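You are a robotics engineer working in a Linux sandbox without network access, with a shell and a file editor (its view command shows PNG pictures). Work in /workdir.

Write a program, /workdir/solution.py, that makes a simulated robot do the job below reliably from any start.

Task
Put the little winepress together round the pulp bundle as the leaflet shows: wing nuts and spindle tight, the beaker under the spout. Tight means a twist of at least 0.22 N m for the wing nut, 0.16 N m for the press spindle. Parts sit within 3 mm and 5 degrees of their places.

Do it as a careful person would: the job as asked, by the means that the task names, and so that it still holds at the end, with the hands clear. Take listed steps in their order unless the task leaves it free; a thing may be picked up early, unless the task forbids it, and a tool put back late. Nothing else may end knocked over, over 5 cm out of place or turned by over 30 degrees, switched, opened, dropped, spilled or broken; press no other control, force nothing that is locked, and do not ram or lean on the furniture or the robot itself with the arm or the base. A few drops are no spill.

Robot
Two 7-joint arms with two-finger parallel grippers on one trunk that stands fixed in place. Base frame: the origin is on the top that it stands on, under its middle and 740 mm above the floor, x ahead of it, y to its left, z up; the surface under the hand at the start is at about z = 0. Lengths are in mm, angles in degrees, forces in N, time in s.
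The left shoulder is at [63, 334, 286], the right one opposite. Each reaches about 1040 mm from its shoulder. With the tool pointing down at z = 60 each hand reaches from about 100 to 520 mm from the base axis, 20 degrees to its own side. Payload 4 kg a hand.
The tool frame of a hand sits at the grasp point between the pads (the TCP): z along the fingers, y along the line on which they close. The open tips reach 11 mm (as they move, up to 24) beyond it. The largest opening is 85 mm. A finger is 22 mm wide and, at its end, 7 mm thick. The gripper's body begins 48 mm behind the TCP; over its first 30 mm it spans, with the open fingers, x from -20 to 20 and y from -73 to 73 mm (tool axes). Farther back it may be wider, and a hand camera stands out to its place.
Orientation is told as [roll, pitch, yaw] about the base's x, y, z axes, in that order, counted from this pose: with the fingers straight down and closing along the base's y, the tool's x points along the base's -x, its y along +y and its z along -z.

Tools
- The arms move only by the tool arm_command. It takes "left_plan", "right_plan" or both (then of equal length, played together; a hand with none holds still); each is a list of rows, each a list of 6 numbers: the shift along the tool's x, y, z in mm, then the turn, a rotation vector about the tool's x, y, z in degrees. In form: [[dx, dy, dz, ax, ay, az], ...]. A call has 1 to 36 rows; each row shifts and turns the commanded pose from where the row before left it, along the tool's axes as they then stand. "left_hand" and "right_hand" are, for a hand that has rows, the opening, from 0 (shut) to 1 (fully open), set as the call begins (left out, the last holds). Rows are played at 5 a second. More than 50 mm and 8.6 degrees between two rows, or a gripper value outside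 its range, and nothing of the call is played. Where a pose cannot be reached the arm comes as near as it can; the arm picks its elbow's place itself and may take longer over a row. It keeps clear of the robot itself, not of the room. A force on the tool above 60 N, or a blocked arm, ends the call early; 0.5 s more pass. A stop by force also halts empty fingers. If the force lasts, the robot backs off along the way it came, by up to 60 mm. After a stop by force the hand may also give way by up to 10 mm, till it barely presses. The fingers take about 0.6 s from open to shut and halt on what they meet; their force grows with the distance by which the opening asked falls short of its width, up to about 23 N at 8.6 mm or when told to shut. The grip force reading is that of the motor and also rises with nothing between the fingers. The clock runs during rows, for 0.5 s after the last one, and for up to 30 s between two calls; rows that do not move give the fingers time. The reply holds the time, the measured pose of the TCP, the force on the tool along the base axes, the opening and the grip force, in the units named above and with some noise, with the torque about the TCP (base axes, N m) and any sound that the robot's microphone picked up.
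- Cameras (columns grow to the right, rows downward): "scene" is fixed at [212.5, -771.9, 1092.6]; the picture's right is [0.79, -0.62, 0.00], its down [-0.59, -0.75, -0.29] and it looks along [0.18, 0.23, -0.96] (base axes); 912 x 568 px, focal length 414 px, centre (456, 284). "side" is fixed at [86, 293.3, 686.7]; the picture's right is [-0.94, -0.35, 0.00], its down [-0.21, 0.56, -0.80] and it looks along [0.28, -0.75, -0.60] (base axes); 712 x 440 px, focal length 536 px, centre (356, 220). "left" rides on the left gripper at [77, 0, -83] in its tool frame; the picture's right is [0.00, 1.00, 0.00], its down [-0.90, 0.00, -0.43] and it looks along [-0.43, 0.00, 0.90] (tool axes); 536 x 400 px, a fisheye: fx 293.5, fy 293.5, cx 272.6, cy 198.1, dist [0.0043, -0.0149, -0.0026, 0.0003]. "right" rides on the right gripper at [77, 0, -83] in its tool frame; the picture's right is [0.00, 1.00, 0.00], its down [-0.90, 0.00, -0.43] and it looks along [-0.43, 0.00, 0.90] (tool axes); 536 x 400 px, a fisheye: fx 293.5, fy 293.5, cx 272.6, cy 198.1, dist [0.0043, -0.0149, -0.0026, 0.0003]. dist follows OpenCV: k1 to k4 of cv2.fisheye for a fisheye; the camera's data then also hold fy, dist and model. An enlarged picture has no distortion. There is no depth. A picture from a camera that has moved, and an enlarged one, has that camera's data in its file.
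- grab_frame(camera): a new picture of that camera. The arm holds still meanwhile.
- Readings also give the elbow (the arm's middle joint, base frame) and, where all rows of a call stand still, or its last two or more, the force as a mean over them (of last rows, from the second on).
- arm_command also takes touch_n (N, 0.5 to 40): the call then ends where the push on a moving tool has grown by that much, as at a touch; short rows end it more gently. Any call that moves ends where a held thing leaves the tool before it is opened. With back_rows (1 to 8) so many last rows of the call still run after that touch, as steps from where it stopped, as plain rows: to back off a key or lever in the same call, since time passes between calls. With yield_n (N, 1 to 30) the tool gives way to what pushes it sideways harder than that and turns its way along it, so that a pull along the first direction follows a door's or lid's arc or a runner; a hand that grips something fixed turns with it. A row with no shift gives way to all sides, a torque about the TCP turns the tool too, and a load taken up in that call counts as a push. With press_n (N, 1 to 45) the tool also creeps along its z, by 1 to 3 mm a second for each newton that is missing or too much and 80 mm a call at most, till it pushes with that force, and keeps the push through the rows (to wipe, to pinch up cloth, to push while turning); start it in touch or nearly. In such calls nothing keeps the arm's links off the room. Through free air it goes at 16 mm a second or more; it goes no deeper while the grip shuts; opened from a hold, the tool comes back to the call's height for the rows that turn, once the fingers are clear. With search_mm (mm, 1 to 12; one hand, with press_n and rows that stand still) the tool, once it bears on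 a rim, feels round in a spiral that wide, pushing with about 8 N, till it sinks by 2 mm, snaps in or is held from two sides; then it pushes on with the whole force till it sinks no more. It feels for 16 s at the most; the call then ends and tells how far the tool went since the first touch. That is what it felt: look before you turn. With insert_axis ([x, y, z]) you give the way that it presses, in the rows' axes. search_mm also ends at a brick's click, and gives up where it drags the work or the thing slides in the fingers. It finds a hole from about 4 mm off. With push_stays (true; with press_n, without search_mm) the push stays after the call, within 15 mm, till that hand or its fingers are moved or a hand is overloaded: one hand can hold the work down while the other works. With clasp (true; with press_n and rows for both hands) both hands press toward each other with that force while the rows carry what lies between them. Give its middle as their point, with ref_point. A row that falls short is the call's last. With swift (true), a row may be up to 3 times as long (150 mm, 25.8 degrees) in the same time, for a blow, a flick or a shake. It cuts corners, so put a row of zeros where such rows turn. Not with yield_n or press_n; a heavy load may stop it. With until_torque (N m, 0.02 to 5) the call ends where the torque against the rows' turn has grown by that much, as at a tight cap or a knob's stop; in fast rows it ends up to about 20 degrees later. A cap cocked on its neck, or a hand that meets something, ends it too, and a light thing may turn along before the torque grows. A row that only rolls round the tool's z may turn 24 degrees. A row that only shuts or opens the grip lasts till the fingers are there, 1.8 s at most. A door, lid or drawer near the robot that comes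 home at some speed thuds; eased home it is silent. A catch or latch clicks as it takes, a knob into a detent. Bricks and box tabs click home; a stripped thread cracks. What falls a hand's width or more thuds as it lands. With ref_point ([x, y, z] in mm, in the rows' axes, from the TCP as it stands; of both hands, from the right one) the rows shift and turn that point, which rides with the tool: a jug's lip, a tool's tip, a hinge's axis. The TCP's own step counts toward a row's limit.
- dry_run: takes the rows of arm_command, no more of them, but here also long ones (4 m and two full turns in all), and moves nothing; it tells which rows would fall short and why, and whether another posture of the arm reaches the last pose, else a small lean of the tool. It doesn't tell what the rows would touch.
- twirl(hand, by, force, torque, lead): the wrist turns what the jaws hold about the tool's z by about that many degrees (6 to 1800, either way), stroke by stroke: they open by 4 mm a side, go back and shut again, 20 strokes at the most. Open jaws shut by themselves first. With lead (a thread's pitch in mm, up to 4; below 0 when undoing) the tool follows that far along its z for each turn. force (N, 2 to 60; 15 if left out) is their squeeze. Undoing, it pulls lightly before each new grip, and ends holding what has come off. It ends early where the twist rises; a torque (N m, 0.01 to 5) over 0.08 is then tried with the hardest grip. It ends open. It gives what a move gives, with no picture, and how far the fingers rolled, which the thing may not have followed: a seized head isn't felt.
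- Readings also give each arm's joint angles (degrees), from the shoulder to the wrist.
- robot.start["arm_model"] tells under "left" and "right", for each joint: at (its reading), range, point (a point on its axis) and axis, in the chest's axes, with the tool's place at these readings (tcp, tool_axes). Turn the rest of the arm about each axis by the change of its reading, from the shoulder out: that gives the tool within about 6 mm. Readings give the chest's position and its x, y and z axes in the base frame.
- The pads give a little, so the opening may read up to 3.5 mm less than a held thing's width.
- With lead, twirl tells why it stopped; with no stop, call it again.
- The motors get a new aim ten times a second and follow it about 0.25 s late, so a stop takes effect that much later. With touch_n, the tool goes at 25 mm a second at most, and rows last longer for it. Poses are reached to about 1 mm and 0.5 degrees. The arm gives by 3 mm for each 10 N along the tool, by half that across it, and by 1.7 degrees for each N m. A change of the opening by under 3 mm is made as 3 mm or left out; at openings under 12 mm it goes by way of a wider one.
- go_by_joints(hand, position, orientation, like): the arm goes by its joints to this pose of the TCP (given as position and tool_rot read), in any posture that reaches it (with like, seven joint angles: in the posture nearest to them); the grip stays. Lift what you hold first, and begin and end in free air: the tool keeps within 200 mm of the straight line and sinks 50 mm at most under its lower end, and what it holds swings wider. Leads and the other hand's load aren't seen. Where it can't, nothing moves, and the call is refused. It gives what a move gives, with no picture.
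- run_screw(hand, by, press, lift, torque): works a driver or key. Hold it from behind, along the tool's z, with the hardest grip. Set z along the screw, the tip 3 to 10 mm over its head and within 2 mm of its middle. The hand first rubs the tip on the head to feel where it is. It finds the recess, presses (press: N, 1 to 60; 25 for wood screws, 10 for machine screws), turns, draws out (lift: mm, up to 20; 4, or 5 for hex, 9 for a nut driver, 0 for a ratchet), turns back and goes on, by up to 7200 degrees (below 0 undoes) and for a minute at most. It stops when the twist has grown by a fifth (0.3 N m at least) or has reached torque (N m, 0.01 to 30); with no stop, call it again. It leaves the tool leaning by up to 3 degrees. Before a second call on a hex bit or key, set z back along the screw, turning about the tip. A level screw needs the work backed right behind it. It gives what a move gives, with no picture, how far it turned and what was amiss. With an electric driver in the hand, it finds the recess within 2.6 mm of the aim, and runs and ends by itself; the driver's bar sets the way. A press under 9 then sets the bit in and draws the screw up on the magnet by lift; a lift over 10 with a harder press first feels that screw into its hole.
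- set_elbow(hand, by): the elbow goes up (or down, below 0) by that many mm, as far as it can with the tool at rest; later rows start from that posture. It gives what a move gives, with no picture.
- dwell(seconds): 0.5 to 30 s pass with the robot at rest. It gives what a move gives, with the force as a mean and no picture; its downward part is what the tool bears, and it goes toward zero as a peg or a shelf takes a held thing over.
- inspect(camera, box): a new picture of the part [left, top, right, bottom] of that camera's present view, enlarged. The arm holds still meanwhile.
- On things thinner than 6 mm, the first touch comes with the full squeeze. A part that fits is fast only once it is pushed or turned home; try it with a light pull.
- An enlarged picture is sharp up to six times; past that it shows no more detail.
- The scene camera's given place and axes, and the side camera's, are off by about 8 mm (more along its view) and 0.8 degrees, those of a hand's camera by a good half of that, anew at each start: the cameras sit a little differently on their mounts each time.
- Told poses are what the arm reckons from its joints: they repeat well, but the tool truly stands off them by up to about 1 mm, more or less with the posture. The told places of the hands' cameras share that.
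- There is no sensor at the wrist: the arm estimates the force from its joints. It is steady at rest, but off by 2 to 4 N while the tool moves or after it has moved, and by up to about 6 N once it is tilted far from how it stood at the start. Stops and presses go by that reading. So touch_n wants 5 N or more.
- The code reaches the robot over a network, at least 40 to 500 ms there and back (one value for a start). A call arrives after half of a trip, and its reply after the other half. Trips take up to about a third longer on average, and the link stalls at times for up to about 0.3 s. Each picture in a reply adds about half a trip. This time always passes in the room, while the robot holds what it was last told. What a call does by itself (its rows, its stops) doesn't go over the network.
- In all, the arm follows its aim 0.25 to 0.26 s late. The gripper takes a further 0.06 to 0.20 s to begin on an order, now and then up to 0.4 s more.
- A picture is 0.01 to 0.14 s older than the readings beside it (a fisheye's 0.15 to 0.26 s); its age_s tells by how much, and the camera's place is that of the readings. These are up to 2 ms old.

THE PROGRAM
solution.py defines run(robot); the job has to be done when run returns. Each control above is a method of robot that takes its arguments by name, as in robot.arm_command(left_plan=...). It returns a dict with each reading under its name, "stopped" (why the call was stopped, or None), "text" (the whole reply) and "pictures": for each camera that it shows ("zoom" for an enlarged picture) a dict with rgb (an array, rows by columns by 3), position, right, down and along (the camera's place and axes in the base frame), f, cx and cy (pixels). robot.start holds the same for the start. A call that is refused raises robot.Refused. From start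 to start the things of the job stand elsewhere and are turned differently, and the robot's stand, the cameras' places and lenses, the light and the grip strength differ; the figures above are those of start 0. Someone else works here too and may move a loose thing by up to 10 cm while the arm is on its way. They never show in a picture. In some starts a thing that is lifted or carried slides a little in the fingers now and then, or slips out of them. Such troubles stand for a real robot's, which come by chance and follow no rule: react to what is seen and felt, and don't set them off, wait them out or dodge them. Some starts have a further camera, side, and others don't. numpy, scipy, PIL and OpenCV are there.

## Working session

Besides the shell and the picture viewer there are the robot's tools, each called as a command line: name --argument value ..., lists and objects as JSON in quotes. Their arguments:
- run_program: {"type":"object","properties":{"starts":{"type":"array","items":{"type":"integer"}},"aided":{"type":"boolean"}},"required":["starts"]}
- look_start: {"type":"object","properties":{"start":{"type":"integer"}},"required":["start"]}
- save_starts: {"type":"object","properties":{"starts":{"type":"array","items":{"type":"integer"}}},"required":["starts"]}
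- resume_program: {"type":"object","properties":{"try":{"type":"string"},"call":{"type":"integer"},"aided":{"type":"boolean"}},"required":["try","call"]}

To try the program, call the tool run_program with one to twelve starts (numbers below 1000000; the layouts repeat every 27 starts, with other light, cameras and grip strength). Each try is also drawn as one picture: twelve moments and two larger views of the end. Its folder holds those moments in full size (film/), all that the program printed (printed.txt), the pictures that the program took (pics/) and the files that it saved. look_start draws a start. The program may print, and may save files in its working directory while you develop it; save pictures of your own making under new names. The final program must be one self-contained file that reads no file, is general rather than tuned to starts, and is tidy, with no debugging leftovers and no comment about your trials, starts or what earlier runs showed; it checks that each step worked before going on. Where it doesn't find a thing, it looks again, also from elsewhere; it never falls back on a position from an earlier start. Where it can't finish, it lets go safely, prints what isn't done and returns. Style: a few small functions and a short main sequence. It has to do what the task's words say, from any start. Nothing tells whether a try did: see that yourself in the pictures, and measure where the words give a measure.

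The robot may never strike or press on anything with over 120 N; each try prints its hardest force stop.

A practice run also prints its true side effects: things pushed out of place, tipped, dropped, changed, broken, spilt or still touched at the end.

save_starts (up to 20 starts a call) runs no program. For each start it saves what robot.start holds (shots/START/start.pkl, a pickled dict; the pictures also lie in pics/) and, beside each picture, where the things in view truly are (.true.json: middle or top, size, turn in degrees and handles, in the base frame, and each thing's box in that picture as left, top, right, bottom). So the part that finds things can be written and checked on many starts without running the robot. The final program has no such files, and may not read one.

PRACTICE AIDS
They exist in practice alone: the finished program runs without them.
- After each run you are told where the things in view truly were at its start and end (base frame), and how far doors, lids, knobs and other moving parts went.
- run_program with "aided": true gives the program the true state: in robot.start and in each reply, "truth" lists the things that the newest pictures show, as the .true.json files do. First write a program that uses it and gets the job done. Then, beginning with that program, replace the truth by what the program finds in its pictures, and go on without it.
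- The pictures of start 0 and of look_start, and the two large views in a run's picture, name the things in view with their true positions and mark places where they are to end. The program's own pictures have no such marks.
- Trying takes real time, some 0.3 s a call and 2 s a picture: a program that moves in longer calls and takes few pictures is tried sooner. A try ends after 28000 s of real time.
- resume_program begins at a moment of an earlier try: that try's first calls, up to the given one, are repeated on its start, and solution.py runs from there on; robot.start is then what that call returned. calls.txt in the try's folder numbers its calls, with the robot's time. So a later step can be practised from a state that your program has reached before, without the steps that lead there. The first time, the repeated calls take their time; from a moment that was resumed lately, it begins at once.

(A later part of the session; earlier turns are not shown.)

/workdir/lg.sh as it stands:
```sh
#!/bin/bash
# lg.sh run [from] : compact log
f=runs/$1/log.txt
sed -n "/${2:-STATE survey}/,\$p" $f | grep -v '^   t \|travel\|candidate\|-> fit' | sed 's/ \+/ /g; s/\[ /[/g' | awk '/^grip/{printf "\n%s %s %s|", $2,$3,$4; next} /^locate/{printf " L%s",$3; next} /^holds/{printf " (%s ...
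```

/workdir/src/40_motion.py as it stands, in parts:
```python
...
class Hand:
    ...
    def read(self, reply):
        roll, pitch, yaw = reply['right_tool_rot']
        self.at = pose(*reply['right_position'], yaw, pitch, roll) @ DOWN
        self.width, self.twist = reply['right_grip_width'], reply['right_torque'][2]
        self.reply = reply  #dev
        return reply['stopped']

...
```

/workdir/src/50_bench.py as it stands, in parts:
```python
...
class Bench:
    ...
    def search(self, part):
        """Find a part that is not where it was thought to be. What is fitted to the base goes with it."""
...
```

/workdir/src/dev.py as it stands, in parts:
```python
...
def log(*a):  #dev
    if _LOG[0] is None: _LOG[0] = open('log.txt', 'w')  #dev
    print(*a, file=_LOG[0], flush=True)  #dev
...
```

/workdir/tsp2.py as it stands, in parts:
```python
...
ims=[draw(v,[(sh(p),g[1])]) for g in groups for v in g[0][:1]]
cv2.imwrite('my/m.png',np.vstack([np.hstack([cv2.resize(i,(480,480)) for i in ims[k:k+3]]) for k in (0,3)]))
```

```bash
cd /workdir; for s in 39 40; do echo "== $s"; grep "^found\|^calibrat" runs/024_start$s/log.txt | cut -c1-120; ./lg.sh 024_start$s | cut -c1-420; done
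```

```text
== 39
found base [ 360.  -473.1   -2.7    0.4   -0.3  -88.1]
found leaflet [ 547.4 -142.    -0.2    0.6   -0.3   -2.4]
calibration fits [0.62, 0.59, 0.6, 0.62, 0.62]
calibrated [-1.05, 4.56, -2.3, 0.13, 0.25, 0.08, -4.62, 0.23, -0.01, -0.04, -0.05, -0.01] 0.21
found rack [ 234.1 -208.6   -0.2    0.2    0.2   89.2]
found block [ 366.5 -862.6   -0.    -0.    -0.     0.4]
found beam [ 499.7 -792.    -0.4    0.1   -0.3   65.4]
found hoop [ 411.7 -193.1   -0.9    0.1    0.     0. ]
found follower [ 196.7 -891.    -0.2    0.2    0.2    0. ]
found bundle [ 114.4 -569.3   -0.4    0.2    0.4    0. ]
found beaker [ 380.7 -739.    -0.2   -0.1    0.1   -0. ]
found spindle [ 298.  -729.3   13.4   93.5   -1.7 -173.8]
found nut [ 585.8 -457.1    9.7   94.7   -2.8 -136.6]
found nut [ 116.8 -721.1    7.6   90.    -1.2   38.2]
found hoop [ 458.2 -135.8   -0.8    0.2    0.2    0. ]
found nut [ 358.4  307.7    9.9   90.5   -0.3 -101.6]
 <STATE survey t 50.5>
bundle direct 0.47| L0.31
bundle direct 0.13| (0.26 0.29) H0.26 [0.2 -0.2 0.9 0.2 -0.9 -0.3] P0.49 put -0.0 L0.31 P0.54 off [0.4 0.7 1.3] 1.0 <STATE bundle0 t 92.9>
stave direct 1.44| L0.59
stave direct 1.27| (0.55 0.55) H0.55 [-0.5 0.6 -1. 0.6 0.9 0.3] P0.46 put 0.0 L0.53 P0.39 off [0.4 0.2 0.4] 0.5 <STATE stave0 t 122.8>
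stave direct 0.81| L0.34
stave direct 0.58| (0.56 0.56) H0.56 [-1.3 0.2 0.5 0.2 0.3 0.3] P0.43 put 0.1 L0.44 P0.38 off [0.1 1.2 -0.4] 1.9 <STATE stave1 t 154.1>
stave direct 1.13| L0.51
stave direct 0.82| (0.51 0.51) H0.51 [-0.8 -0.2 -0.5 -0.4 0.7 0.4] P0.44 put 0.8 L0.53 P0.36 off [1.3 2.1 1.9] 0.2 <TROUBLE the stave sits badly>
stave direct 0.09| L0.6
stave direct 0.0| (0.55 0.55) H0.55 [-0.7 -0.5 1. -0. -0.8 -0.2] P0.42 put 1.1 L0.58 P0.38 off [0.6 0.7 1.6] 0.9 <STATE stave2 t 209.1>
stave direct 0.41| L0.43
stave direct 0.3| (0.55 0.55) H0.55 [-1.2 -0.7 -0.2 -0.5 0.3 -0.6] P0.4 put 0.3 L0.43 P0.35 off [-0.4 1.2 0.2] 1.4 <STATE stave3 t 238.6>
stave direct 0.43| L0.41
stave direct 0.28| (0.53 0.53) H0.53 [-1.5 -0.7 -0.3 0.1 -0.6 -0.4] P0.4 put 0.5 L0.5 P0.36 off [-0.2 0. -0.1] 0.3 <STATE stave4 t 269.9>
stave direct 0.7| L0.46
stave direct 0.43| (0.46 0.42) H0.46 [-2.8 0.2 -1. -0.4 -1.9 -0.3] P0.37 put 0.5 L0.53 P0.29 off [-1.6 -0.4 1.4] 1.7 <STATE stave5 t 298.3>
stave direct 0.79| L0.6
stave direct 0.68| (0.51 0.52) H0.51 [-1.8 0. -0.7 -0. 0. 0.2] P0.33 put 0.7 L0.48 P0.31 off [-0. 0.9 -0.2] 0.1 <STATE stave6 t 326.5>
stave direct 0.46| L0.57
stave direct 0.39| (0.57 0.53) H0.57 [-1.2 0.3 0.4 0.3 -0.8 0.7] P0.34 put -0.8 L0.53 P0.34 off [-1. -1.3 0.8] 2.4 <STATE stave7 t 355.7>
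stave direct 0.44| L0.61
stave direct 0.34| (0.48 0.5) H0.48 [-0.3 -0.5 -1.8 -0.4 -0.8 -0.6] P0.33 put 1.2 L0.53 P0.29 off [1.3 0.8 0.7] 1.5 <STATE stave8 t 382.6>
hoop direct 0.1| L0.59
hoop direct 0.03| <TROUBLE the fingers missed the hoop>
hoop direct 0.03| L0.01 <SEARCH hoop> <found hoop [458.2 -135.8 -0.8 0.2 0.2 0. ]>
hoop direct 0.24| L0.51
hoop direct 0.04| (0.5 0.5) H0.5 [-2.1 0.1 0.1 0.1 0. 0.6] P0.32 put -6.4 L0.54 P0.32 off [0.8 -0.2 0.7] 0.3 <STATE hoop0 t 452.8>
follower direct 0.15| L0.55
follower direct 0.04| (0.52 0.52) H0.52 [-0.3 -0.2 0.8 -0. 0.2 -0.3] P0.5 put -0.2 L0.42 P0.44 off [0.6 -0.3 0.6] 0.2 <STATE follower0 t 482.5>
beam direct 0.1| L0.7
beam direct 0.02| (0.58 0.58) H0.58 [-0.8 -0.8 4.7 0.1 1.3 0.2] P0.41 put 28.3 (0.59 0.59) H0.59 [-0. -0. -0. 0.2 0.4 -0. ] P0.37 put -1.3 L0.58 P0.4 off [1. 0.2 -0. ] 0.5 <STATE beam0 t 514.4>
nut direct 3.0| L0.38
nut direct 2.67| (0.46 0.48) H0.46 [-0.5 -0.3 1.8 0.1 0.4 -0.7] P0.5 put 0.5 L0.36 P0.49 off [0.4 -0. 0.8] 0.4 <STATE nut0 t 543.1>
nut direct inf|
nut direct inf|
nut stop 0.23| L0.49
nut direct inf|
nut direct inf|
nut stop 0.04| (0.45 0.46) H0.45 [0.4 -0.4 -0.5 1. -1.2 -0.1] put -1.3
nut direct 2.5| L0.34
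nut direct 2.32| (0.4 0.4) H0.4 [1.2 0.6 -1.6 -0.8 4.3 0.3] P0.37 put 4.0 (0.31 0.3) H0.31 [0.4 -0.8 -0.1 0.1 0.2 0.6] P0.39 put 1.9 L0.06 <TROUBLE the nut sits badly>
nut direct 0.18| L0.05 <SEARCH nut> <found nut [358.4 307.7 9.9 90.5 -0.3 -101.6]>
nut direct 2.61| L0.24 <SEARCH nut> <TROUBLE the nut is not to be seen>
nut direct 3.11| L0.1 <SEARCH nut> <TROUBLE the nut is not to be seen>
nut direct 3.11| L0.12 <SEARCH nut> <TROUBLE the nut is not to be seen>
nut direct 3.11| L0.12 <SEARCH nut> <TROUBLE the nut is not to be seen>
nut direct 3.11| L0.23 <SEARCH nut> <TROUBLE the nut is not to be seen>
nut direct 3.11| L0.14 <SEARCH nut> <TROUBLE the nut is not to be seen> <GAVE UP the nut is not to be seen>
== 40
found base [ 444.9 -394.     4.8    0.1    0.1  -89.6]
found leaflet [ 570.5 -194.5    0.1    0.3    0.    -0.9]
calibration fits [0.54, 0.51, 0.53, 0.51, 0.53]
calibrated [4.99, -2.4, 3.67, 0.23, 0.01, -0.07, 0.37, -6.13, 0.01, 0.0, 0.04, 0.15] 0.21
found rack [ 200.4 -198.8    0.3    0.1   -0.1   87. ]
found block [ 369.  -810.3   -0.1   -0.1   -0.    -0.8]
found beam [ 434.9 -743.8   -2.8   -0.4    0.4   90.3]
found hoop [ 388.  -105.2   -1.     0.1    0.     0. ]
found follower [ 225.6 -828.6   -0.7   -0.     0.1   -0. ]
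found bundle [ 135.6 -634.6    3.    -2.4   -4.5    0.1]
found beaker [ 179.8 -403.2   -0.4   -0.1   -0.1    0. ]
found spindle [ 373.7 -655.1    9.6   91.4   -1.1 -146.3]
found nut [ 135.7 -548.5    9.2   91.7    3.   178.4]
found nut [ 515.4 -658.9    7.    89.8    1.3   47.9]
 <STATE survey t 60.0>
bundle direct 0.41| L0.24
bundle direct 0.09| (0.21 0.21) H0.21 [1.3 0.9 -0.7 0.9 -0.3 -0.2] P0.48 put 0.8 L0.23 P0.45 off [-0.9 0.2 0.5] 1.2 <STATE bundle0 t 110.3>
stave direct 1.55| L0.54
stave direct 1.38| (0.51 0.51) H0.51 [2.3 -0.3 0.9 0.1 -1.2 -0.2] P0.39 put 0.5 L0.42 P0.33 off [-0.1 1.2 0.1] 0.7 <STATE stave0 t 143.5>
stave direct 1.21| L0.48
stave direct 1.14| (0.51 0.51) H0.51 [0.4 -1. -0.8 -0.4 -0.5 -0.2] P0.34 put 0.6 L0.45 P0.29 off [-0.4 0.4 -0. ] 0.3 <STATE stave1 t 178.6>
stave direct 1.39| L0.46
stave direct 0.84| (0.53 0.53) H0.53 [0.7 -0.5 -0.9 -0.4 -0. -0.5] P0.36 put 0.7 L0.48 P0.35 off [0.6 -0. -0.1] 0.3 <STATE stave2 t 213.7>
stave direct 0.67| L0.42
stave direct 0.48| (0.56 0.56) H0.56 [-0.3 0.2 -0.6 0.1 -0.6 -0.1] P0.34 put 0.9 L0.5 P0.29 off [0.2 0.3 -0.1] 0.2 <STATE stave3 t 247.7>
stave direct 1.2| L0.45
stave direct 0.87| (0.54 0.54) H0.54 [0.2 -0.3 -0.5 0.2 -0.1 0.7] P0.34 put 0.1 L0.44 P0.29 off [-0.1 0.6 -0.2] 0.1 <STATE stave4 t 281.4>
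stave direct 0.72| L0.5
stave direct 0.57| (0.41 0.41) H0.41 [-0.7 0.2 1. -0.3 -1.1 -0.4] P0.33 put 6.1 (0.4 0.4) H0.4 [-1.7 -0. -2. -0.1 -0.4 -0.5] P0.34 put 8.2 (0.42 0.42) H0.42 [-0.1 -0. -1.4 0. 0.2 0.2] P0.35 put 9.8 <TROUBLE the stave does not go into its place> (0.38 0.36) H0.38 [0.8 0. 1. 0.3 -0.2 -0. ] P0.34 put 8.4 (0.38 0.39) H0.38 [-0.7 -0.1 -0.8 -0.4 -0.3 -0.1] P0.34 put 9.4 (0.41 0.42) H0.41 [-0. 0.1 0. 0.5 -0.1 -0.1] P0.35 pu
```

```bash
cd /workdir && for s in 46 41; do echo "== $s"; grep "^found\|^calibrat" runs/024_start$s/log.txt | cut -c1-120; ./lg.sh 024_start$s | cut -c1-420; done
```

```text
== 46
found base [ 393.9 -516.7    1.8    0.2   -0.3  -89.8]
found leaflet [ 565.5 -224.8    0.7   -0.3    0.4   -2.9]
calibration fits [0.56, 0.54, 0.55, 0.55, 0.56]
calibrated [0.65, 0.56, 2.6, -0.03, 0.09, -0.07, -3.32, -1.11, 0.02, -0.0, 0.04, 0.04] 0.52
found rack [ 224.4 -233.1   -0.2    0.2    0.1   72.2]
found block [ 365.4 -881.9    0.    -0.1    0.    80.5]
found beam [ 438.2 -838.2   -0.8   -0.3    0.1   87.6]
found hoop [ 439.1 -201.3   -1.2    0.3    0.2    0. ]
found follower [ 254.3 -902.8   -0.1    0.1    0.2    0. ]
found bundle [ 110.7 -526.3   -1.6   -0.3   -0.1    0. ]
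found beaker [ 170.6 -663.4   -0.4   -0.1    0.4   -0. ]
found spindle [ 365.3 -881.5    3.3    0.1    0.7  -98. ]
found nut [  90.2 -832.1    6.8   89.3   -3.2   19.3]
found nut [ 579.  -590.7    5.7   90.    -1.  -151.7]
 <STATE survey t 47.4>
bundle direct 0.72| L0.27
bundle direct 0.3| (0.23 0.23) H0.23 [0.7 0.5 0.3 -0.6 1.1 -0.1] P0.46 put 0.5 L0.23 P0.5 off [-1.3 1.1 0.5] 0.3 <STATE bundle0 t 88.3>
stave direct 1.54| L0.59
stave direct 1.34| (0.57 0.56) H0.57 [0.3 1.5 0.7 -0.3 -0.8 -0.6] P0.43 put -1.1 L0.53 P0.37 off [0.5 0.3 0.3] 0.3 <STATE stave0 t 118.6>
stave direct 1.2| L0.47
stave direct 1.02| (0.52 0.52) H0.52 [-0.4 1.4 0.8 -0.8 -0.9 -0.4] P0.44 put -1.1 L0.53 P0.39 off [0.5 0.9 0.2] 0.1 <STATE stave1 t 148.3>
stave direct 0.62| L0.51
stave direct 0.58| (0.57 0.53) H0.57 [-1.3 2.2 0.1 -0. 0.1 -0.8] P0.43 put 0.1 L0.5 P0.39 off [-0.5 0.1 -0.4] 0.5 <STATE stave2 t 177.8>
stave direct 0.7| L0.44
stave direct 0.46| (0.54 0.54) H0.54 [-1.2 1. 0.3 -0.5 -0.3 -1.1] P0.4 put -0.2 L0.44 P0.36 off [-0.1 1.4 -0.2] 1.8 <STATE stave3 t 206.9>
stave direct 0.79| L0.57
stave direct 0.69| (0.51 0.52) H0.51 [-1.2 1.5 -0.7 -0.3 -0.1 -0.9] P0.4 put 0.2 L0.54 P0.37 off [-0.1 0.7 -0. ] 0.3 <STATE stave4 t 234.0>
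stave direct 0.28| L0.61
stave direct 0.24| (0.49 0.51) H0.49 [-1.1 0.9 -0.6 0. -0. 0.3] P0.36 put 0.2 L0.54 P0.36 off [-0.3 -1.1 -0.1] 2.1 <STATE stave5 t 265.9>
stave direct 0.66| L0.5
stave direct 0.36| (0.54 0.55) H0.54 [-0.9 1.6 0.3 0.3 -0.4 -0.6] P0.36 put -1.0 L0.42 P0.32 off [-0.8 1.1 -0.4] 1.6 <STATE stave6 t 294.2>
stave direct 0.25| L0.58
stave direct 0.24| (0.51 0.5) H0.51 [-1.4 0.9 -0.8 -0. 0.2 0.9] P0.35 put 0.2 L0.49 P0.31 off [0.9 1.2 0.6] 1.6 <STATE stave7 t 323.7>
stave direct 0.64| L0.58
stave direct 0.23| (0.54 0.55) H0.54 [-0.7 1.7 0.2 0.3 -0.1 -0.5] P0.33 put -0.1 L0.53 P0.31 off [-1.1 -0.5 0.1] 2.0 <STATE stave8 t 355.2>
hoop direct 0.12| L0.52
hoop direct 0.04| (0.49 0.49) H0.49 [-1. 1. 0.1 -1.2 0. 0.1] P0.34 put -6.8 L0.53 P0.32 off [1.1 0.9 -0.1] 0.1 <STATE hoop0 t 381.2>
follower direct 0.03| L0.57
follower direct 0.01| (0.49 0.49) H0.49 [0.4 1.1 0.2 -0.1 -0. -0.2] P0.4 put -0.6 L0.51 P0.39 off [0.8 0.8 -0. ] 0.1 <STATE follower0 t 409.0>
beam direct 0.48| L0.69
beam direct 0.33| (0.53 0.53) H0.53 [-1.1 1.2 0.6 -0.2 0.5 0.2] P0.38 put -1.5 L0.6 P0.41 off [1.1 -0. -1.2] 0.5 <STATE beam0 t 435.8>
nut direct 3.14| L0.41
nut direct 2.99| (0.41 0.42) H0.41 [1.8 1.8 -1.8 -1.5 -1. 0.4] P0.38 put 5.6 (0.39 0.39) H0.39 [-0. 0. -0.1 -0.4 -3. -0.3] P0.39 put 5.3 (0.4 0.4) H0.4 [0.5 -0.1 -0.7 -0. -2.1 0.2] P0.37 put 5.8 <TROUBLE the nut does not go into its place> (0.39 0.39) H0.39 [-0.1 0. 0. -0.2 -0.8 -0. ] P0.37 put 5.1 (0.38 0.38) H0.38 [-0.1 0. -0. 0.4 -4.2 0.2] P0.37 put 4.5 (0.38 0.38) H0.38 [0.4 -0. -0.5 0. -4.2 -0.1] P0.36 put 5.2 <
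== 41
found base [ 230.5 -112.1    3.3   -0.1    0.1 -170.4]
found leaflet [548.6 161.6  -0.    0.7  -0.1   0. ]
calibration fits [0.58, 0.59, 0.59, 0.61, 0.6]
calibrated [3.9, -2.23, 2.7, -0.02, -0.06, -0.12, 2.13, 4.36, 0.01, -0.03, 0.02, 0.22] 0.33
found rack [230.3 190.2   0.3  -0.2  -0.2  82.7]
found block [ 368.2 -510.9   -0.1    0.2    0.1    0. ]
found beam [ 608.1 -298.7   -2.1    0.2   -0.3    0.3]
found hoop [423.7 238.9  -0.2  -0.2  -0.    0. ]
found follower [ 265.9 -515.8   -1.1   -0.1   -0.4    0. ]
found bundle [ 306.3 -354.8    3.9    0.3   -0.3   -0. ]
found beaker [ 125.6 -503.3   -0.3    0.1   -0.1   -0. ]
found spindle [ 160.2 -357.8    9.6   89.8   -2.3   12.5]
found nut [ 245.9 -251.4    8.2   89.6   -2.1    6.4]
found nut [485.  -51.6   9.3  93.8   3.1  -3.1]
 <STATE survey t 45.1>
bundle direct 0.48| L0.28
bundle direct 0.12| (0.22 0.21) H0.22 [-0.4 0.4 1.6 -0. 1.7 -0.7] P0.54 put 0.9 L0.26 P0.55 off [1.2 -0.9 0.7] 0.3 <STATE bundle0 t 85.9>
stave direct 0.07| L0.62
stave direct 0.0| (0.51 0.51) H0.51 [0.3 0.1 -0.1 0.2 -0.6 -0.1] P0.43 put -0.4 L0.56 P0.42 off [-0.3 0.4 -0.3] 0.1 <STATE stave0 t 110.7>
stave direct 0.05| L0.6
stave direct 0.01| (0.5 0.51) H0.5 [0.1 0. -0.3 0.3 -0.6 0. ] P0.4 put -0.1 L0.56 P0.4 off [0.6 0.5 0.5] 0.1 <STATE stave1 t 135.5>
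stave direct 0.27| L0.54
stave direct 0.16| (0.5 0.49) H0.5 [0.6 0.5 -1. 0.3 -0.3 -0.3] P0.38 put 0.9 L0.51 P0.38 off [0.3 0. 0.4] 0.1 <STATE stave2 t 162.9>
stave direct 0.37| L0.6
stave direct 0.13| (0.52 0.53) H0.52 [0.7 0.4 0.4 0.3 -0.6 0.1] P0.4 put -0.3 L0.56 P0.38 off [-0.3 0.3 -0.3] 0.6 <STATE stave3 t 188.0>
stave direct 0.4| L0.58
stave direct 0.23| (0.55 0.55) H0.55 [0.9 0.2 0.2 0.2 0.2 -0.1] P0.4 put 0.5 L0.53 P0.39 off [-0.3 0.3 -0.4] 0.3 <STATE stave4 t 212.4>
stave direct 0.42| L0.52
stave direct 0.27| (0.57 0.57) H0.57 [-1.5 0.3 0.2 0.5 0.2 0.1] P0.4 put 0.8 L0.51 P0.36 off [0.8 -0.4 -0.1] 0.1 <STATE stave5 t 238.2>
stave direct 0.7| L0.57
stave direct 0.39| (0.55 0.55) H0.55 [-0.6 0.9 0.1 0.2 -0. -0.4] P0.4 put 0.5 L0.5 P0.33 off [0.7 0. 0.1] 0.1 <STATE stave6 t 266.5>
stave direct 1.04| L0.57
stave direct 0.67| (0.58 0.58) H0.58 [-0.5 -0.2 0.8 0.2 -0.1 -0.3] P0.38 put -1.1 L0.54 P0.38 off [2. 1.9 -0.2] 1.4 <TROUBLE the stave sits badly>
stave direct 0.41| L0.53
stave direct 0.42| (0.61 0.57) H0.61 [-0.1 -0.1 1.1 0.1 -0.4 -0.6] P0.39 put -1.2 L0.55 P0.38 off [0. 0.4 0.1] 0.5 <STATE stave7 t 316.8>
stave direct 1.21| L0.6
stave direct 1.13| (0.56 0.57) H0.56 [-1. -0.1 -0.1 -0. -0.3 -0.1] P0.37 put 1.9 L0.56 P0.36 off [-0.1 0. 0.2] 0.3 <STATE stave8 t 345.1>
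hoop direct 0.04| L0.55
hoop direct 0.02| (0.54 0.55) H0.54 [-0.8 0.7 0.3 0.3 -0. 0.2] P0.38 put -6.3 L0.56 P0.38 off [-0.1 0.3 0.1] 0.2 <STATE hoop0 t 369.8>
follower direct 0.4| L0.58
follower direct 0.1| (0.47 0.47) H0.47 [0.4 0.2 0.4 0.1 -0.2 0.1] P0.43 put 0.1 L0.5 P0.43 off [1. 0. -0.2] 0.2 <STATE follower0 t 396.1>
beam direct 0.46| L0.74
beam direct 0.13| (0.54 0.54) H0.54 [0.3 -0.6 -1.1 0.1 -0.1 0. ] P0.42 put -0.6 L0.57 P0.41 off [0.2 -0.5 -1.1] 0.4 <STATE beam0 t 424.7>
nut direct 3.85| L0.45
nut direct 3.53| (0.39 0.37) H0.39 [0.4 -0.2 -0.3 -0.4 -1.2 -1. ] P0.49 put 1.9 L0.39 P0.5 off [-0. 0.1 0.8] 0.3 <STATE nut0 t 451.9>
nut direct 3.03| L0.44
nut direct 2.88| (0.15 0.16) H0.15 [3. 0.2 1.7 -1.4 2.6 0.8] <TROUBLE the nut has slipped> (0.15 0.17) H0.17 [-1.2 0.7 6.2 -1.2 -6.8 0.5] <TROUBLE the nut has slipped> (0.16 0.15) H0.16 [3.2 0.2 1.4 -0.8 2.2 0.9] <TROUBLE the nut has slipped> (0.16 0.22) H0.22 [-0.1 0.6 -0.4 0.3 14.6 0.1] <TROUBLE the nut has slipped> (0.16 0.21) H0.21 [-0.1 0.5 -0.5 0.3 14.6 -0.1] <TROUBLE the nut has slipped> (0.16 0.16) H0.16 [2.3
```

```bash
cd /workdir && cat > fits.py <<'E'
# fits.py run pattern count [skip] : montage of the fit pictures logged after the first line matching pattern
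import sys,re,cv2,numpy as np
run,pat,n=sys.argv[1],sys.argv[2],int(sys.argv[3]); skip=int(sys.argv[4]) if len(sys.argv)>4 else 0
size=int(sys.argv[5]) if len(sys.argv)>5 else 400
L=open(f'runs/{run}/log.txt').read().split('\n'); i=next(i for i,l in enumerate(L) if re.search(pat,l))
ims=[]
for k in range(i,len(L)):
    m=re.search(r'-> (fit\d+)',L[k])
    if m:
        im=cv2.imread(f'runs/{run}/{m[1]}.jpg'); h,w=im.shape[:2]; s=size/max(h,w); im=cv2.resize(im,None,fx=s,fy=s,interpolation=cv2.INTER_AREA)
        c=np.zeros((size,size,3),np.uint8); c[:im.shape[0],:im.shape[1]]=im[:size,:size]
        cv2.putText(c,m[1][3:]+' '+' '.join(L[k-1].split()[:3]),(3,16),0,.5,(0,255,255),1,cv2.LINE_AA); ims.append(c)
ims=ims[skip:skip+n]; cols=min(4,len(ims)); ims+=[0*ims[0]]*(-len(ims)%cols)
cv2.imwrite('my/m.png',np.vstack([np.hstack(ims[k:k+cols]) for k in range(0,len(ims),cols)]))
E
sed -n '/STATE nut0/,/SEARCH nut/p' runs/024_start39/log.txt | cut -c1-210 | sed 's/ \+/ /g' | grep -v "fit" | head -70; python3 fits.py 024_start39 "STATE nut0" 8
```

```text
STATE nut0 t 543.1
grip nut direct inf None None
grip nut direct inf None None
grip nut stop 0.23 [ 576. -445.8 23.5 2.8 5. 133.6] 46
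 travel [ 576. -445.8 78.5 2.8 5. 133.6] cost 13 13 top 275.0
 t 550.8 13 {'right_hand': 1.0} [ 575.4 -445.9 78.4 2.6 5. 133.5] err [-0.3 0.5 0.1 0.2 0. 0.1] F [0.6, 0.6, -0.3] Tz -0.18 w 85.1 J [10, 45, 34, 91, -25, 48, -16] 
locate nut 0.49 [ 587.4 -454.5 9.8 93. -1. -135.6] moved [-2.9 0.3 0.8 -1.7 0.9 -1.8]
grip nut direct inf None None
grip nut direct inf None None
grip nut stop 0.04 [ 577. -443.6 24. 1. 5. 134.5] 46
 t 554.5 3 {'right_hand': 0.7764705882352941} [ 577.7 -443.2 80.1 1.1 5.2 134.5] err [-0.1 -0.2 -1. 0. 0.2 0.1] F [1.5, 0.8, -0.3] Tz -0.21 w 66.4 J [9, 44, 32, 92, -26, 47, -14] 
 t 557.4 6 {'touch_n': 10} [ 577.2 -443.5 24.4 1.2 5.2 134.5] err [-0.2 0.3 -0.3 -0.1 0.2 0.1] F [1.8, -0.1, 1.5] Tz 0.03 w 66.4 J [7, 50, 29, 94, -28, 40, -12] 
 t 559.2 1 {'right_hand': 0.0} [ 577.3 -443.4 24.3 1.1 5.2 134.5] err [-0.2 0.2 -0.2 0. 0.2 0.1] F [1.9, 0.1, 1.4] Tz 0.02 w 46.1 J [7, 49, 29, 94, -28, 40, -12] 
 t 561.4 7 [ 577.4 -443.4 74.5 1.3 5. 134.5] err [-0.1 0.1 -0.4 -0.2 0. 0.1] F [1.0, -1.1, -0.4] Tz 0.04 w 46.1 J [10, 45, 33, 92, -26, 47, -13] 
 travel [ 501.5 -788.3 56.7 0.1 2.2 90. ] cost 11 11 top 74.0
 t 564.9 11 [ 501.2 -788.4 57.1 0.1 2.4 90.2] err [ 0.1 0.3 -0.4 0. 0.2 -0.2] F [1.1, -0.9, -0.6] Tz 0.02 w 46.1 J [-29, 60, 39, 63, -35, 66, -24] 
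holds 0.45 0.46
hold nut 0.45 moved [ 0.4 -0.4 -0.5 1. -1.2 -0.1]
 t 566.3 1 [ 501.3 -787.8 55.6 1. 3.3 89.4] err [0.3 0.3 0.1 0.1 0.1 0.3] F [0.6, -1.0, -1.7] Tz -0.04 w 46.1 J [-28, 61, 40, 63, -35, 65, -26] 
 t 568.8 4 {'touch_n': 8} [ 501.9 -786.7 24.8 1. 3.3 89.4] err [-0.4 -0.1 -6.1 0.1 0.1 0.3] F [1.5, -0.2, 0.0] Tz -0.03 w 46.1 J [-28, 63, 38, 64, -35, 62, -25] stopped in row 4 (right hand): th
put nut short by [-1. -0.6 1.2 0.1 -0.1 0.5] -1.3
 t 569.9 1 {'right_hand': 0.6835294117647059} [ 501.9 -786.9 24.6 1. 3.3 89.4] err [-0.6 -0.3 0.1 0.1 0.1 0.3] F [1.7, -0.7, -0.6] Tz -0.03 w 57.9 J [-28, 63, 38, 64, -36, 62, -25] 
 t 571.2 3 [ 501.4 -786.8 79.8 1. 3.3 89.5] err [-0.7 0.2 -0.1 0.1 0.1 0.2] F [1.3, -0.9, -0.4] Tz -0.09 w 57.9 J [-28, 59, 40, 62, -33, 67, -27] 
grip nut direct 2.5 [ 501.1 -782.9 25.9 -0. 35. 90. ] 46
 travel [ 501.1 -782.9 80.9 -0. 35. 90. ] cost 6 6 top 81.0
 t 573.8 6 {'right_hand': 1.0} [ 501.7 -782.4 80.5 0.2 34.9 90.1] err [-0.6 -0.6 -0. -0.1 -0.1 -0.1] F [0.2, -0.5, 0.7] Tz -0.15 w 85.1 J [-3, 58, 53, 92, -29, 26, -36] 
locate nut 0.34 [ 505. -802. 7.4 88.8 -1.2 179.1] moved [-3.9 -2. 0.5 -1.2 -1. 1.1]
grip nut direct 2.32 [ 505.7 -781.9 23.8 1.5 40. 90. ] 46
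 t 575.6 3 {'right_hand': 0.7764705882352941} [ 504.9 -782.6 78.9 1.4 39.9 89.9] err [-0. 0.2 0.4 -0.1 -0.2 -0. ] F [0.3, -0.1, 1.2] Tz 0.09 w 65.9 J [2, 62, 57, 92, -29, 24, -40] 
 t 578.5 6 {'touch_n': 10} [ 504.5 -782.5 24. 1.5 39.9 89.9] err [-0. 0.5 0.3 -0.2 -0.2 -0. ] F [2.2, -0.1, 2.1] Tz -0.19 w 65.9 J [0, 67, 53, 92, -32, 20, -41] 
 t 580.4 1 {'right_hand': 0.0} [ 505. -782.3 24.5 1.4 39.9 89.8] err [ 0.1 0. -0.3 -0.2 -0.2 0.1] F [1.5, -0.1, 3.8] Tz -0.22 w 45.6 J [0, 67, 53, 93, -32, 19, -41] 
 t 582.5 7 [ 504.6 -782.2 73.8 1.3 39.8 89.9] err [-0.4 0.4 0.2 -0. -0.3 -0. ] F [0.9, -0.7, -1.1] Tz -0.02 w 45.6 J [2, 62, 56, 93, -29, 24, -40] 
 travel [ 348.1 -357.6 247.5 0.2 -48.8 61.4] cost 20 20 top 247.0
 t 587.7 20 [ 348. -357.5 246.9 -0. -49.1 61.6] err [ 0.4 0.1 0.5 0.1 -0.3 -0.1] F [2.2, -0.5, -0.4] Tz 0.2 w 45.1 J [-8, 18, 56, 130, -51, 85, -25] 
holds 0.4 0.4
hold nut 0.4 moved [ 1.2 0.6 -1.6 -0.8 4.3 0.3]
press 0.37 moved [ 1.6 -1.5 -0. 0. -0. 0.3]
 t 589.2 1 [ 347.5 -359.1 247.6 -0.7 -53. 61.6] err [-0.1 -0.7 -0.4 0.3 -0.1 0.2] F [0.7, -0.4, -1.4] Tz 0.06 w 45.1 J [-13, 22, 55, 130, -52, 89, -19] 
 t 591.4 4 {'touch_n': 8} [ 347.1 -358.5 220.6 -0.8 -53.2 61.8] err [-6.7 -0. -5. 0.2 -0.3 0.1] F [-1.1, -0.2, -1.1] Tz -0.28 w 45.1 J [-16, 26, 53, 132, -54, 88, -13] stopped in row 4 (right hand):
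put nut short by [-3.1 -0.1 -2.5 0.1 -0.1 0.2] 4.0
 t 592.7 3 [ 346.9 -359. 247.7 -0.9 -53. 62.2] err [-0.1 -0.1 -0.6 -0. -0.1 -0.1] F [-0.7, -1.0, -2.4] Tz -0.17 w 45.1 J [-13, 21, 55, 130, -52, 89, -19] 
holds 0.31 0.3
hold nut 0.31 moved [ 0.4 -0.8 -0.1 0.1 0.2 0.6]
press 0.39 moved [ 0.8 -0.1 -0. -0. -0. 0.2]
 t 594.2 1 [ 346. -357.6 246.4 -1.6 -53.2 63.3] err [-0.3 0.5 0.3 -0. -0. -0.1] F [-0.2, -0.4, -1.7] Tz -0.12 w 45.1 J [-14, 22, 54, 130, -52, 89, -18] 
 t 596.5 4 {'touch_n': 8} [ 346.9 -358.5 218.7 -1.6 -53.2 63.1] err [-5.9 -0.8 -4.3 0.2 -0. 0. ] F [0.4, -0.2, -2.5] Tz -0.24 w 32.3 J [-16, 27, 52, 132, -54, 88, -12] stopped in row 4 (right hand): 
put nut short by [-1.7 -0.6 -0.8 0.2 0.1 0.2] 1.9
 t 597.9 1 {'right_hand': 0.6776470588235294} [ 346.2 -358.1 218.8 -1.4 -53.2 63.1] err [-0.1 0.1 0. -0. -0. 0. ] F [0.4, 0.1, -2.6] Tz -0.26 w 57.9 J [-16, 27, 52, 132, -54, 88, -12] 
 t 599.2 3 [ 345.7 -358.2 273.6 -1.5 -53.1 63.3] err [ 0.2 0.5 -0.2 -0.1 0.1 -0.1] F [0.1, -0.1, -2.4] Tz -0.18 w 57.9 J [-12, 17, 55, 128, -50, 90, -25] 
 t 600.3 1 {'right_hand': 1.0} [ 345.7 -358.1 273.3 -1.5 -53.2 63.2] err [ 0.4 0.5 0.1 -0. -0. -0. ] F [0.2, -0.1, -2.5] Tz -0.19 w 85.1 J [-12, 17, 55, 128, -50, 90, -25] 
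locate nut 0.06 [ 354.7 -344. 201.6 -2.9 -1.9 153.8] moved [ 0.4 -1.8 4.2 -3. -2. 1.6]
TROUBLE the nut sits badly
grip nut direct 0.18 [ 354.1 -345.8 226. -0. -0. 62.1] 46
 travel [ 354.1 -345.8 281. -0. -0. 62.1] cost 9 9 top 281.0
 t 603.9 9 {'right_hand': 1.0} [ 354.5 -345.1 281. -0.3 -0.1 62.1] err [-0.8 -0. -0. 0.3 -0.1 0. ] F [0.9, -2.0, 0.0] Tz -0.11 w 85.1 J [16, 0, 19, 112, 0, 68, -115] 
locate nut 0.05 [ 353.9 -347. 194.9 -2.2 1.9 132.1] moved [ -0.4 1.2 -2.5 -1.9 2.3 -20. ]
SEARCH nut
```

View /workdir/my/m.png

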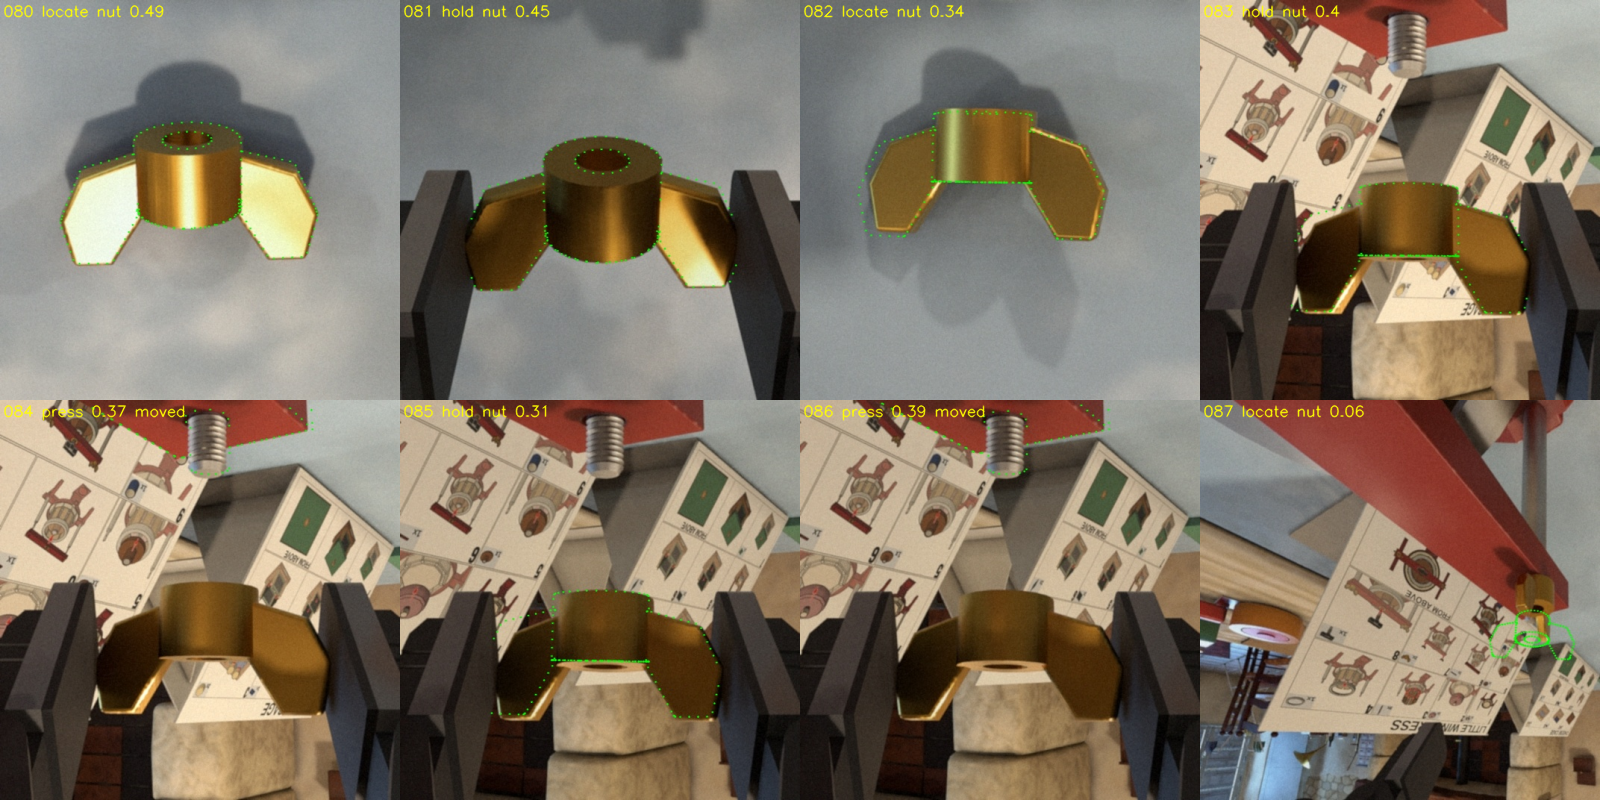

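```bash
cd /workdir && python3 fits.py 024_start46 "STATE beam0" 8; cp my/m.png my/a.png; python3 fits.py 024_start41 "STATE nut0" 4; cp my/m.png my/b.png; python3 - <<'E'
import cv2,numpy as np
cv2.imwrite('/workdir/my/m.png',np.vstack([cv2.imread('/workdir/my/a.png'),cv2.imread('/workdir/my/b.png')]))
E
sed -n '/STATE beam0/,$p' runs/024_start46/log.txt | cut -c1-190 | sed 's/ \+/ /g' | grep -v "fit\|holds" | head -24; echo ...; tail -12 runs/024_start46/log.txt | cut -c1-330 | sed 's/ \+/ /g'
```

```text
STATE beam0 t 435.8
grip nut direct 3.14 [ 95.6 -850.3 23.7 -3.7 -29.9 111.1] 46
 travel [ 95.6 -850.3 78.7 -3.7 -29.9 111.1] cost 22 22 top 255.0
 t 442.2 22 {'right_hand': 1.0} [ 95.9 -850.2 77.8 -3.9 -30. 111.2] err [ 0.5 -0.3 0.8 0.2 -0.1 -0.1] F [-0.8, -2.1, 0.9] Tz -0.03 w 85.3 J [-85, 66, -2, 46, 5, 99, 13] 
locate nut 0.41 [ 91.7 -830.5 9.3 89.3 -0.7 17.7] moved [ 2.1 2.3 -1. -0.1 -1.6 -2.5]
grip nut direct 2.99 [ 97.3 -848.6 26.1 -0.8 -30. 108. ] 46
 t 443.9 3 {'right_hand': 0.7764705882352941} [ 96.6 -848.5 81.6 -0.5 -29.8 107.9] err [-0.1 0.3 0.6 -0. 0.1 0. ] F [-0.3, -2.9, -0.8] Tz -0.06 w 66.4 J [-84, 64, -1, 48, 6, 98
 t 446.7 6 {'touch_n': 10} [ 96.7 -848.6 26.7 -0.6 -29.9 108. ] err [-0. 0.3 0.4 0. 0. -0.1] F [-0.9, -2.3, 1.7] Tz -0.1 w 66.4 J [-83, 69, -1, 49, 5, 92, 10] 
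 t 448.4 1 {'right_hand': 0.0} [ 96.7 -848.7 27. -0.6 -29.8 108. ] err [-0.1 0.3 0.1 0. 0.1 -0.1] F [-0.9, -2.1, 2.0] Tz -0.1 w 46.1 J [-83, 69, -1, 49, 5, 92, 10] 
 t 450.3 6 [ 97. -849.4 77.5 -0.6 -29.8 107.9] err [ 0.3 0.2 -0.7 0.1 0.1 0. ] F [-0.5, -1.2, -1.0] Tz -0.23 w 46.1 J [-83, 65, 0, 48, 5, 97, 10] 
 travel [ 381.3 -652.4 246.4 0. 59.6 -134.9] cost 23 20 top 246.0
 t 455.2 20 [ 380.8 -652.5 246.9 0.2 59.6 -135. ] err [ 0.3 -0.3 -0.6 -0.3 0.1 0. ] F [-0.5, -3.0, -1.9] Tz 0.39 w 46.1 J [-105, 56, -57, 85, -14, 73, 108] 
hold nut 0.41 moved [ 1.8 1.8 -1.8 -1.5 -1. 0.4]
press 0.38 moved [-1.6 0.7 0. -0. 0. 0.2]
 t 456.7 1 [ 382.1 -649.6 242.3 -1.2 60.3 -134. ] err [-0.9 0.2 0.3 0.1 -0.2 0. ] F [0.5, -2.3, 0.2] Tz 0.59 w 46.1 J [-103, 57, -56, 84, -14, 75, 108] 
 t 458.8 4 {'touch_n': 8} [ 382.9 -649. 219.4 -1.2 60.3 -133.9] err [10.2 0.3 -4.8 0.2 -0.2 -0. ] F [0.0, -2.2, 1.3] Tz 0.43 w 46.1 J [-103, 59, -56, 85, -13, 73, 110] stopped in r
put nut short by [ 5.5 0.5 -1.8 0.4 -0.3 -0.1] 5.6
 t 460.0 3 [ 382. -649.1 243. -1.1 60.2 -133.9] err [-0.2 -0.2 0.3 0.1 -0.3 -0. ] F [0.0, -1.7, -1.8] Tz 0.23 w 46.1 J [-103, 57, -56, 84, -14, 75, 108] 
hold nut 0.39 moved [-0. 0. -0.1 -0.4 -3. -0.3]
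press 0.39 moved [-0.8 0.2 0. -0. -0. -0.1]
 t 461.4 1 [ 382. -649.1 243.6 -1.8 64. -134.8] err [ 0.3 0.2 -0.1 -0. 0.1 -0.1] F [-0.9, -1.8, -1.0] Tz 0.25 w 46.1 J [-104, 60, -57, 84, -15, 76, 109] 
 t 463.4 4 {'touch_n': 8} [ 382.4 -649.5 218.3 -1.8 63.9 -134.8] err [ 9.1 0.6 -4.4 -0. 0. -0.1] F [0.3, -1.9, 2.2] Tz 0.37 w 46.1 J [-104, 62, -56, 84, -14, 74, 111] stopped in r
put nut short by [ 4.8 0.9 -2.3 -0.1 0.4 -0. ] 5.3
 t 464.7 3 [ 382.3 -648.6 243.7 -1.7 63.9 -134.8] err [ 0.6 0.1 0.3 -0.1 0. -0.1] F [0.2, -1.6, -2.1] Tz 0.23 w 46.1 J [-104, 60, -57, 84, -15, 76, 109] 
...
 travel [ 95.8 -841.5 79.9 -2.3 -14.5 107.8] cost 20 20 top 380.0
 t 491.9 20 [ 95.5 -841.6 80.2 -2.5 -14.4 107.9] err [-0. 0.4 -0.4 0.1 0.1 -0.1] F [1.7, -1.2, 0.4] Tz 0.1 w 46.1 J [-88, 51, -5, 72, 5, 72, 10] 
holds 0.4 0.39
hold nut 0.4 moved [-0.1 0. 0. 0.1 -0.6 0.1]
 -> fit079
 t 493.1 1 [ 95.6 -841.5 79.7 -2.4 -14. 107.9] err [ 0.2 0.6 -0.2 0.2 -0.1 -0.2] F [1.5, -1.4, -0.7] Tz 0.08 w 46.1 J [-88, 51, -5, 72, 5, 71, 10] 
 t 496.3 6 {'touch_n': 8} [ 96. -841.3 27. -2.4 -14. 107.9] err [-1.1 -0.1 -5.3 0.2 -0.1 -0.2] F [1.1, -0.8, 3.7] Tz 0.2 w 46.1 J [-88, 55, -4, 74, 5, 65, 10] stopped in row 6 (right hand): the force on the tool changed by as much as was asked; the commanded pose now lies on the row's line, as far along as the tool 
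put nut short by [ 0.7 -0. 2.9 0.1 -0.2 -0.1] -2.9
 t 497.4 1 {'right_hand': 0.6835294117647059} [ 96. -841.3 26.9 -2.4 -14. 107.8] err [ 0.1 0.1 -0. 0.3 -0.1 -0.1] F [0.9, -1.2, 3.1] Tz 0.2 w 58.4 J [-88, 55, -4, 74, 5, 65, 10] 
 t 498.6 3 [ 95.8 -840.9 81.3 -2.4 -14. 107.8] err [-0.2 0.2 0.6 0.3 -0.1 -0.1] F [0.7, -1.2, -0.3] Tz -0.03 w 58.4 J [-88, 51, -4, 73, 4, 71, 10] 
 travel [ 158.4 -697.1 400. -0. 15. 15. ] cost 14 14 top 400.0
 t 502.7 14 {'right_hand': 1.0} [ 157.9 -696.9 399.7 0.1 14.7 15. ] err [ 0.3 0.3 0.3 -0.1 -0.3 -0. ] F [0.0, -2.0, 1.0] Tz -0.11 w 85.3 J [-50, 10, 17, 81, 12, 92, -98] 
```

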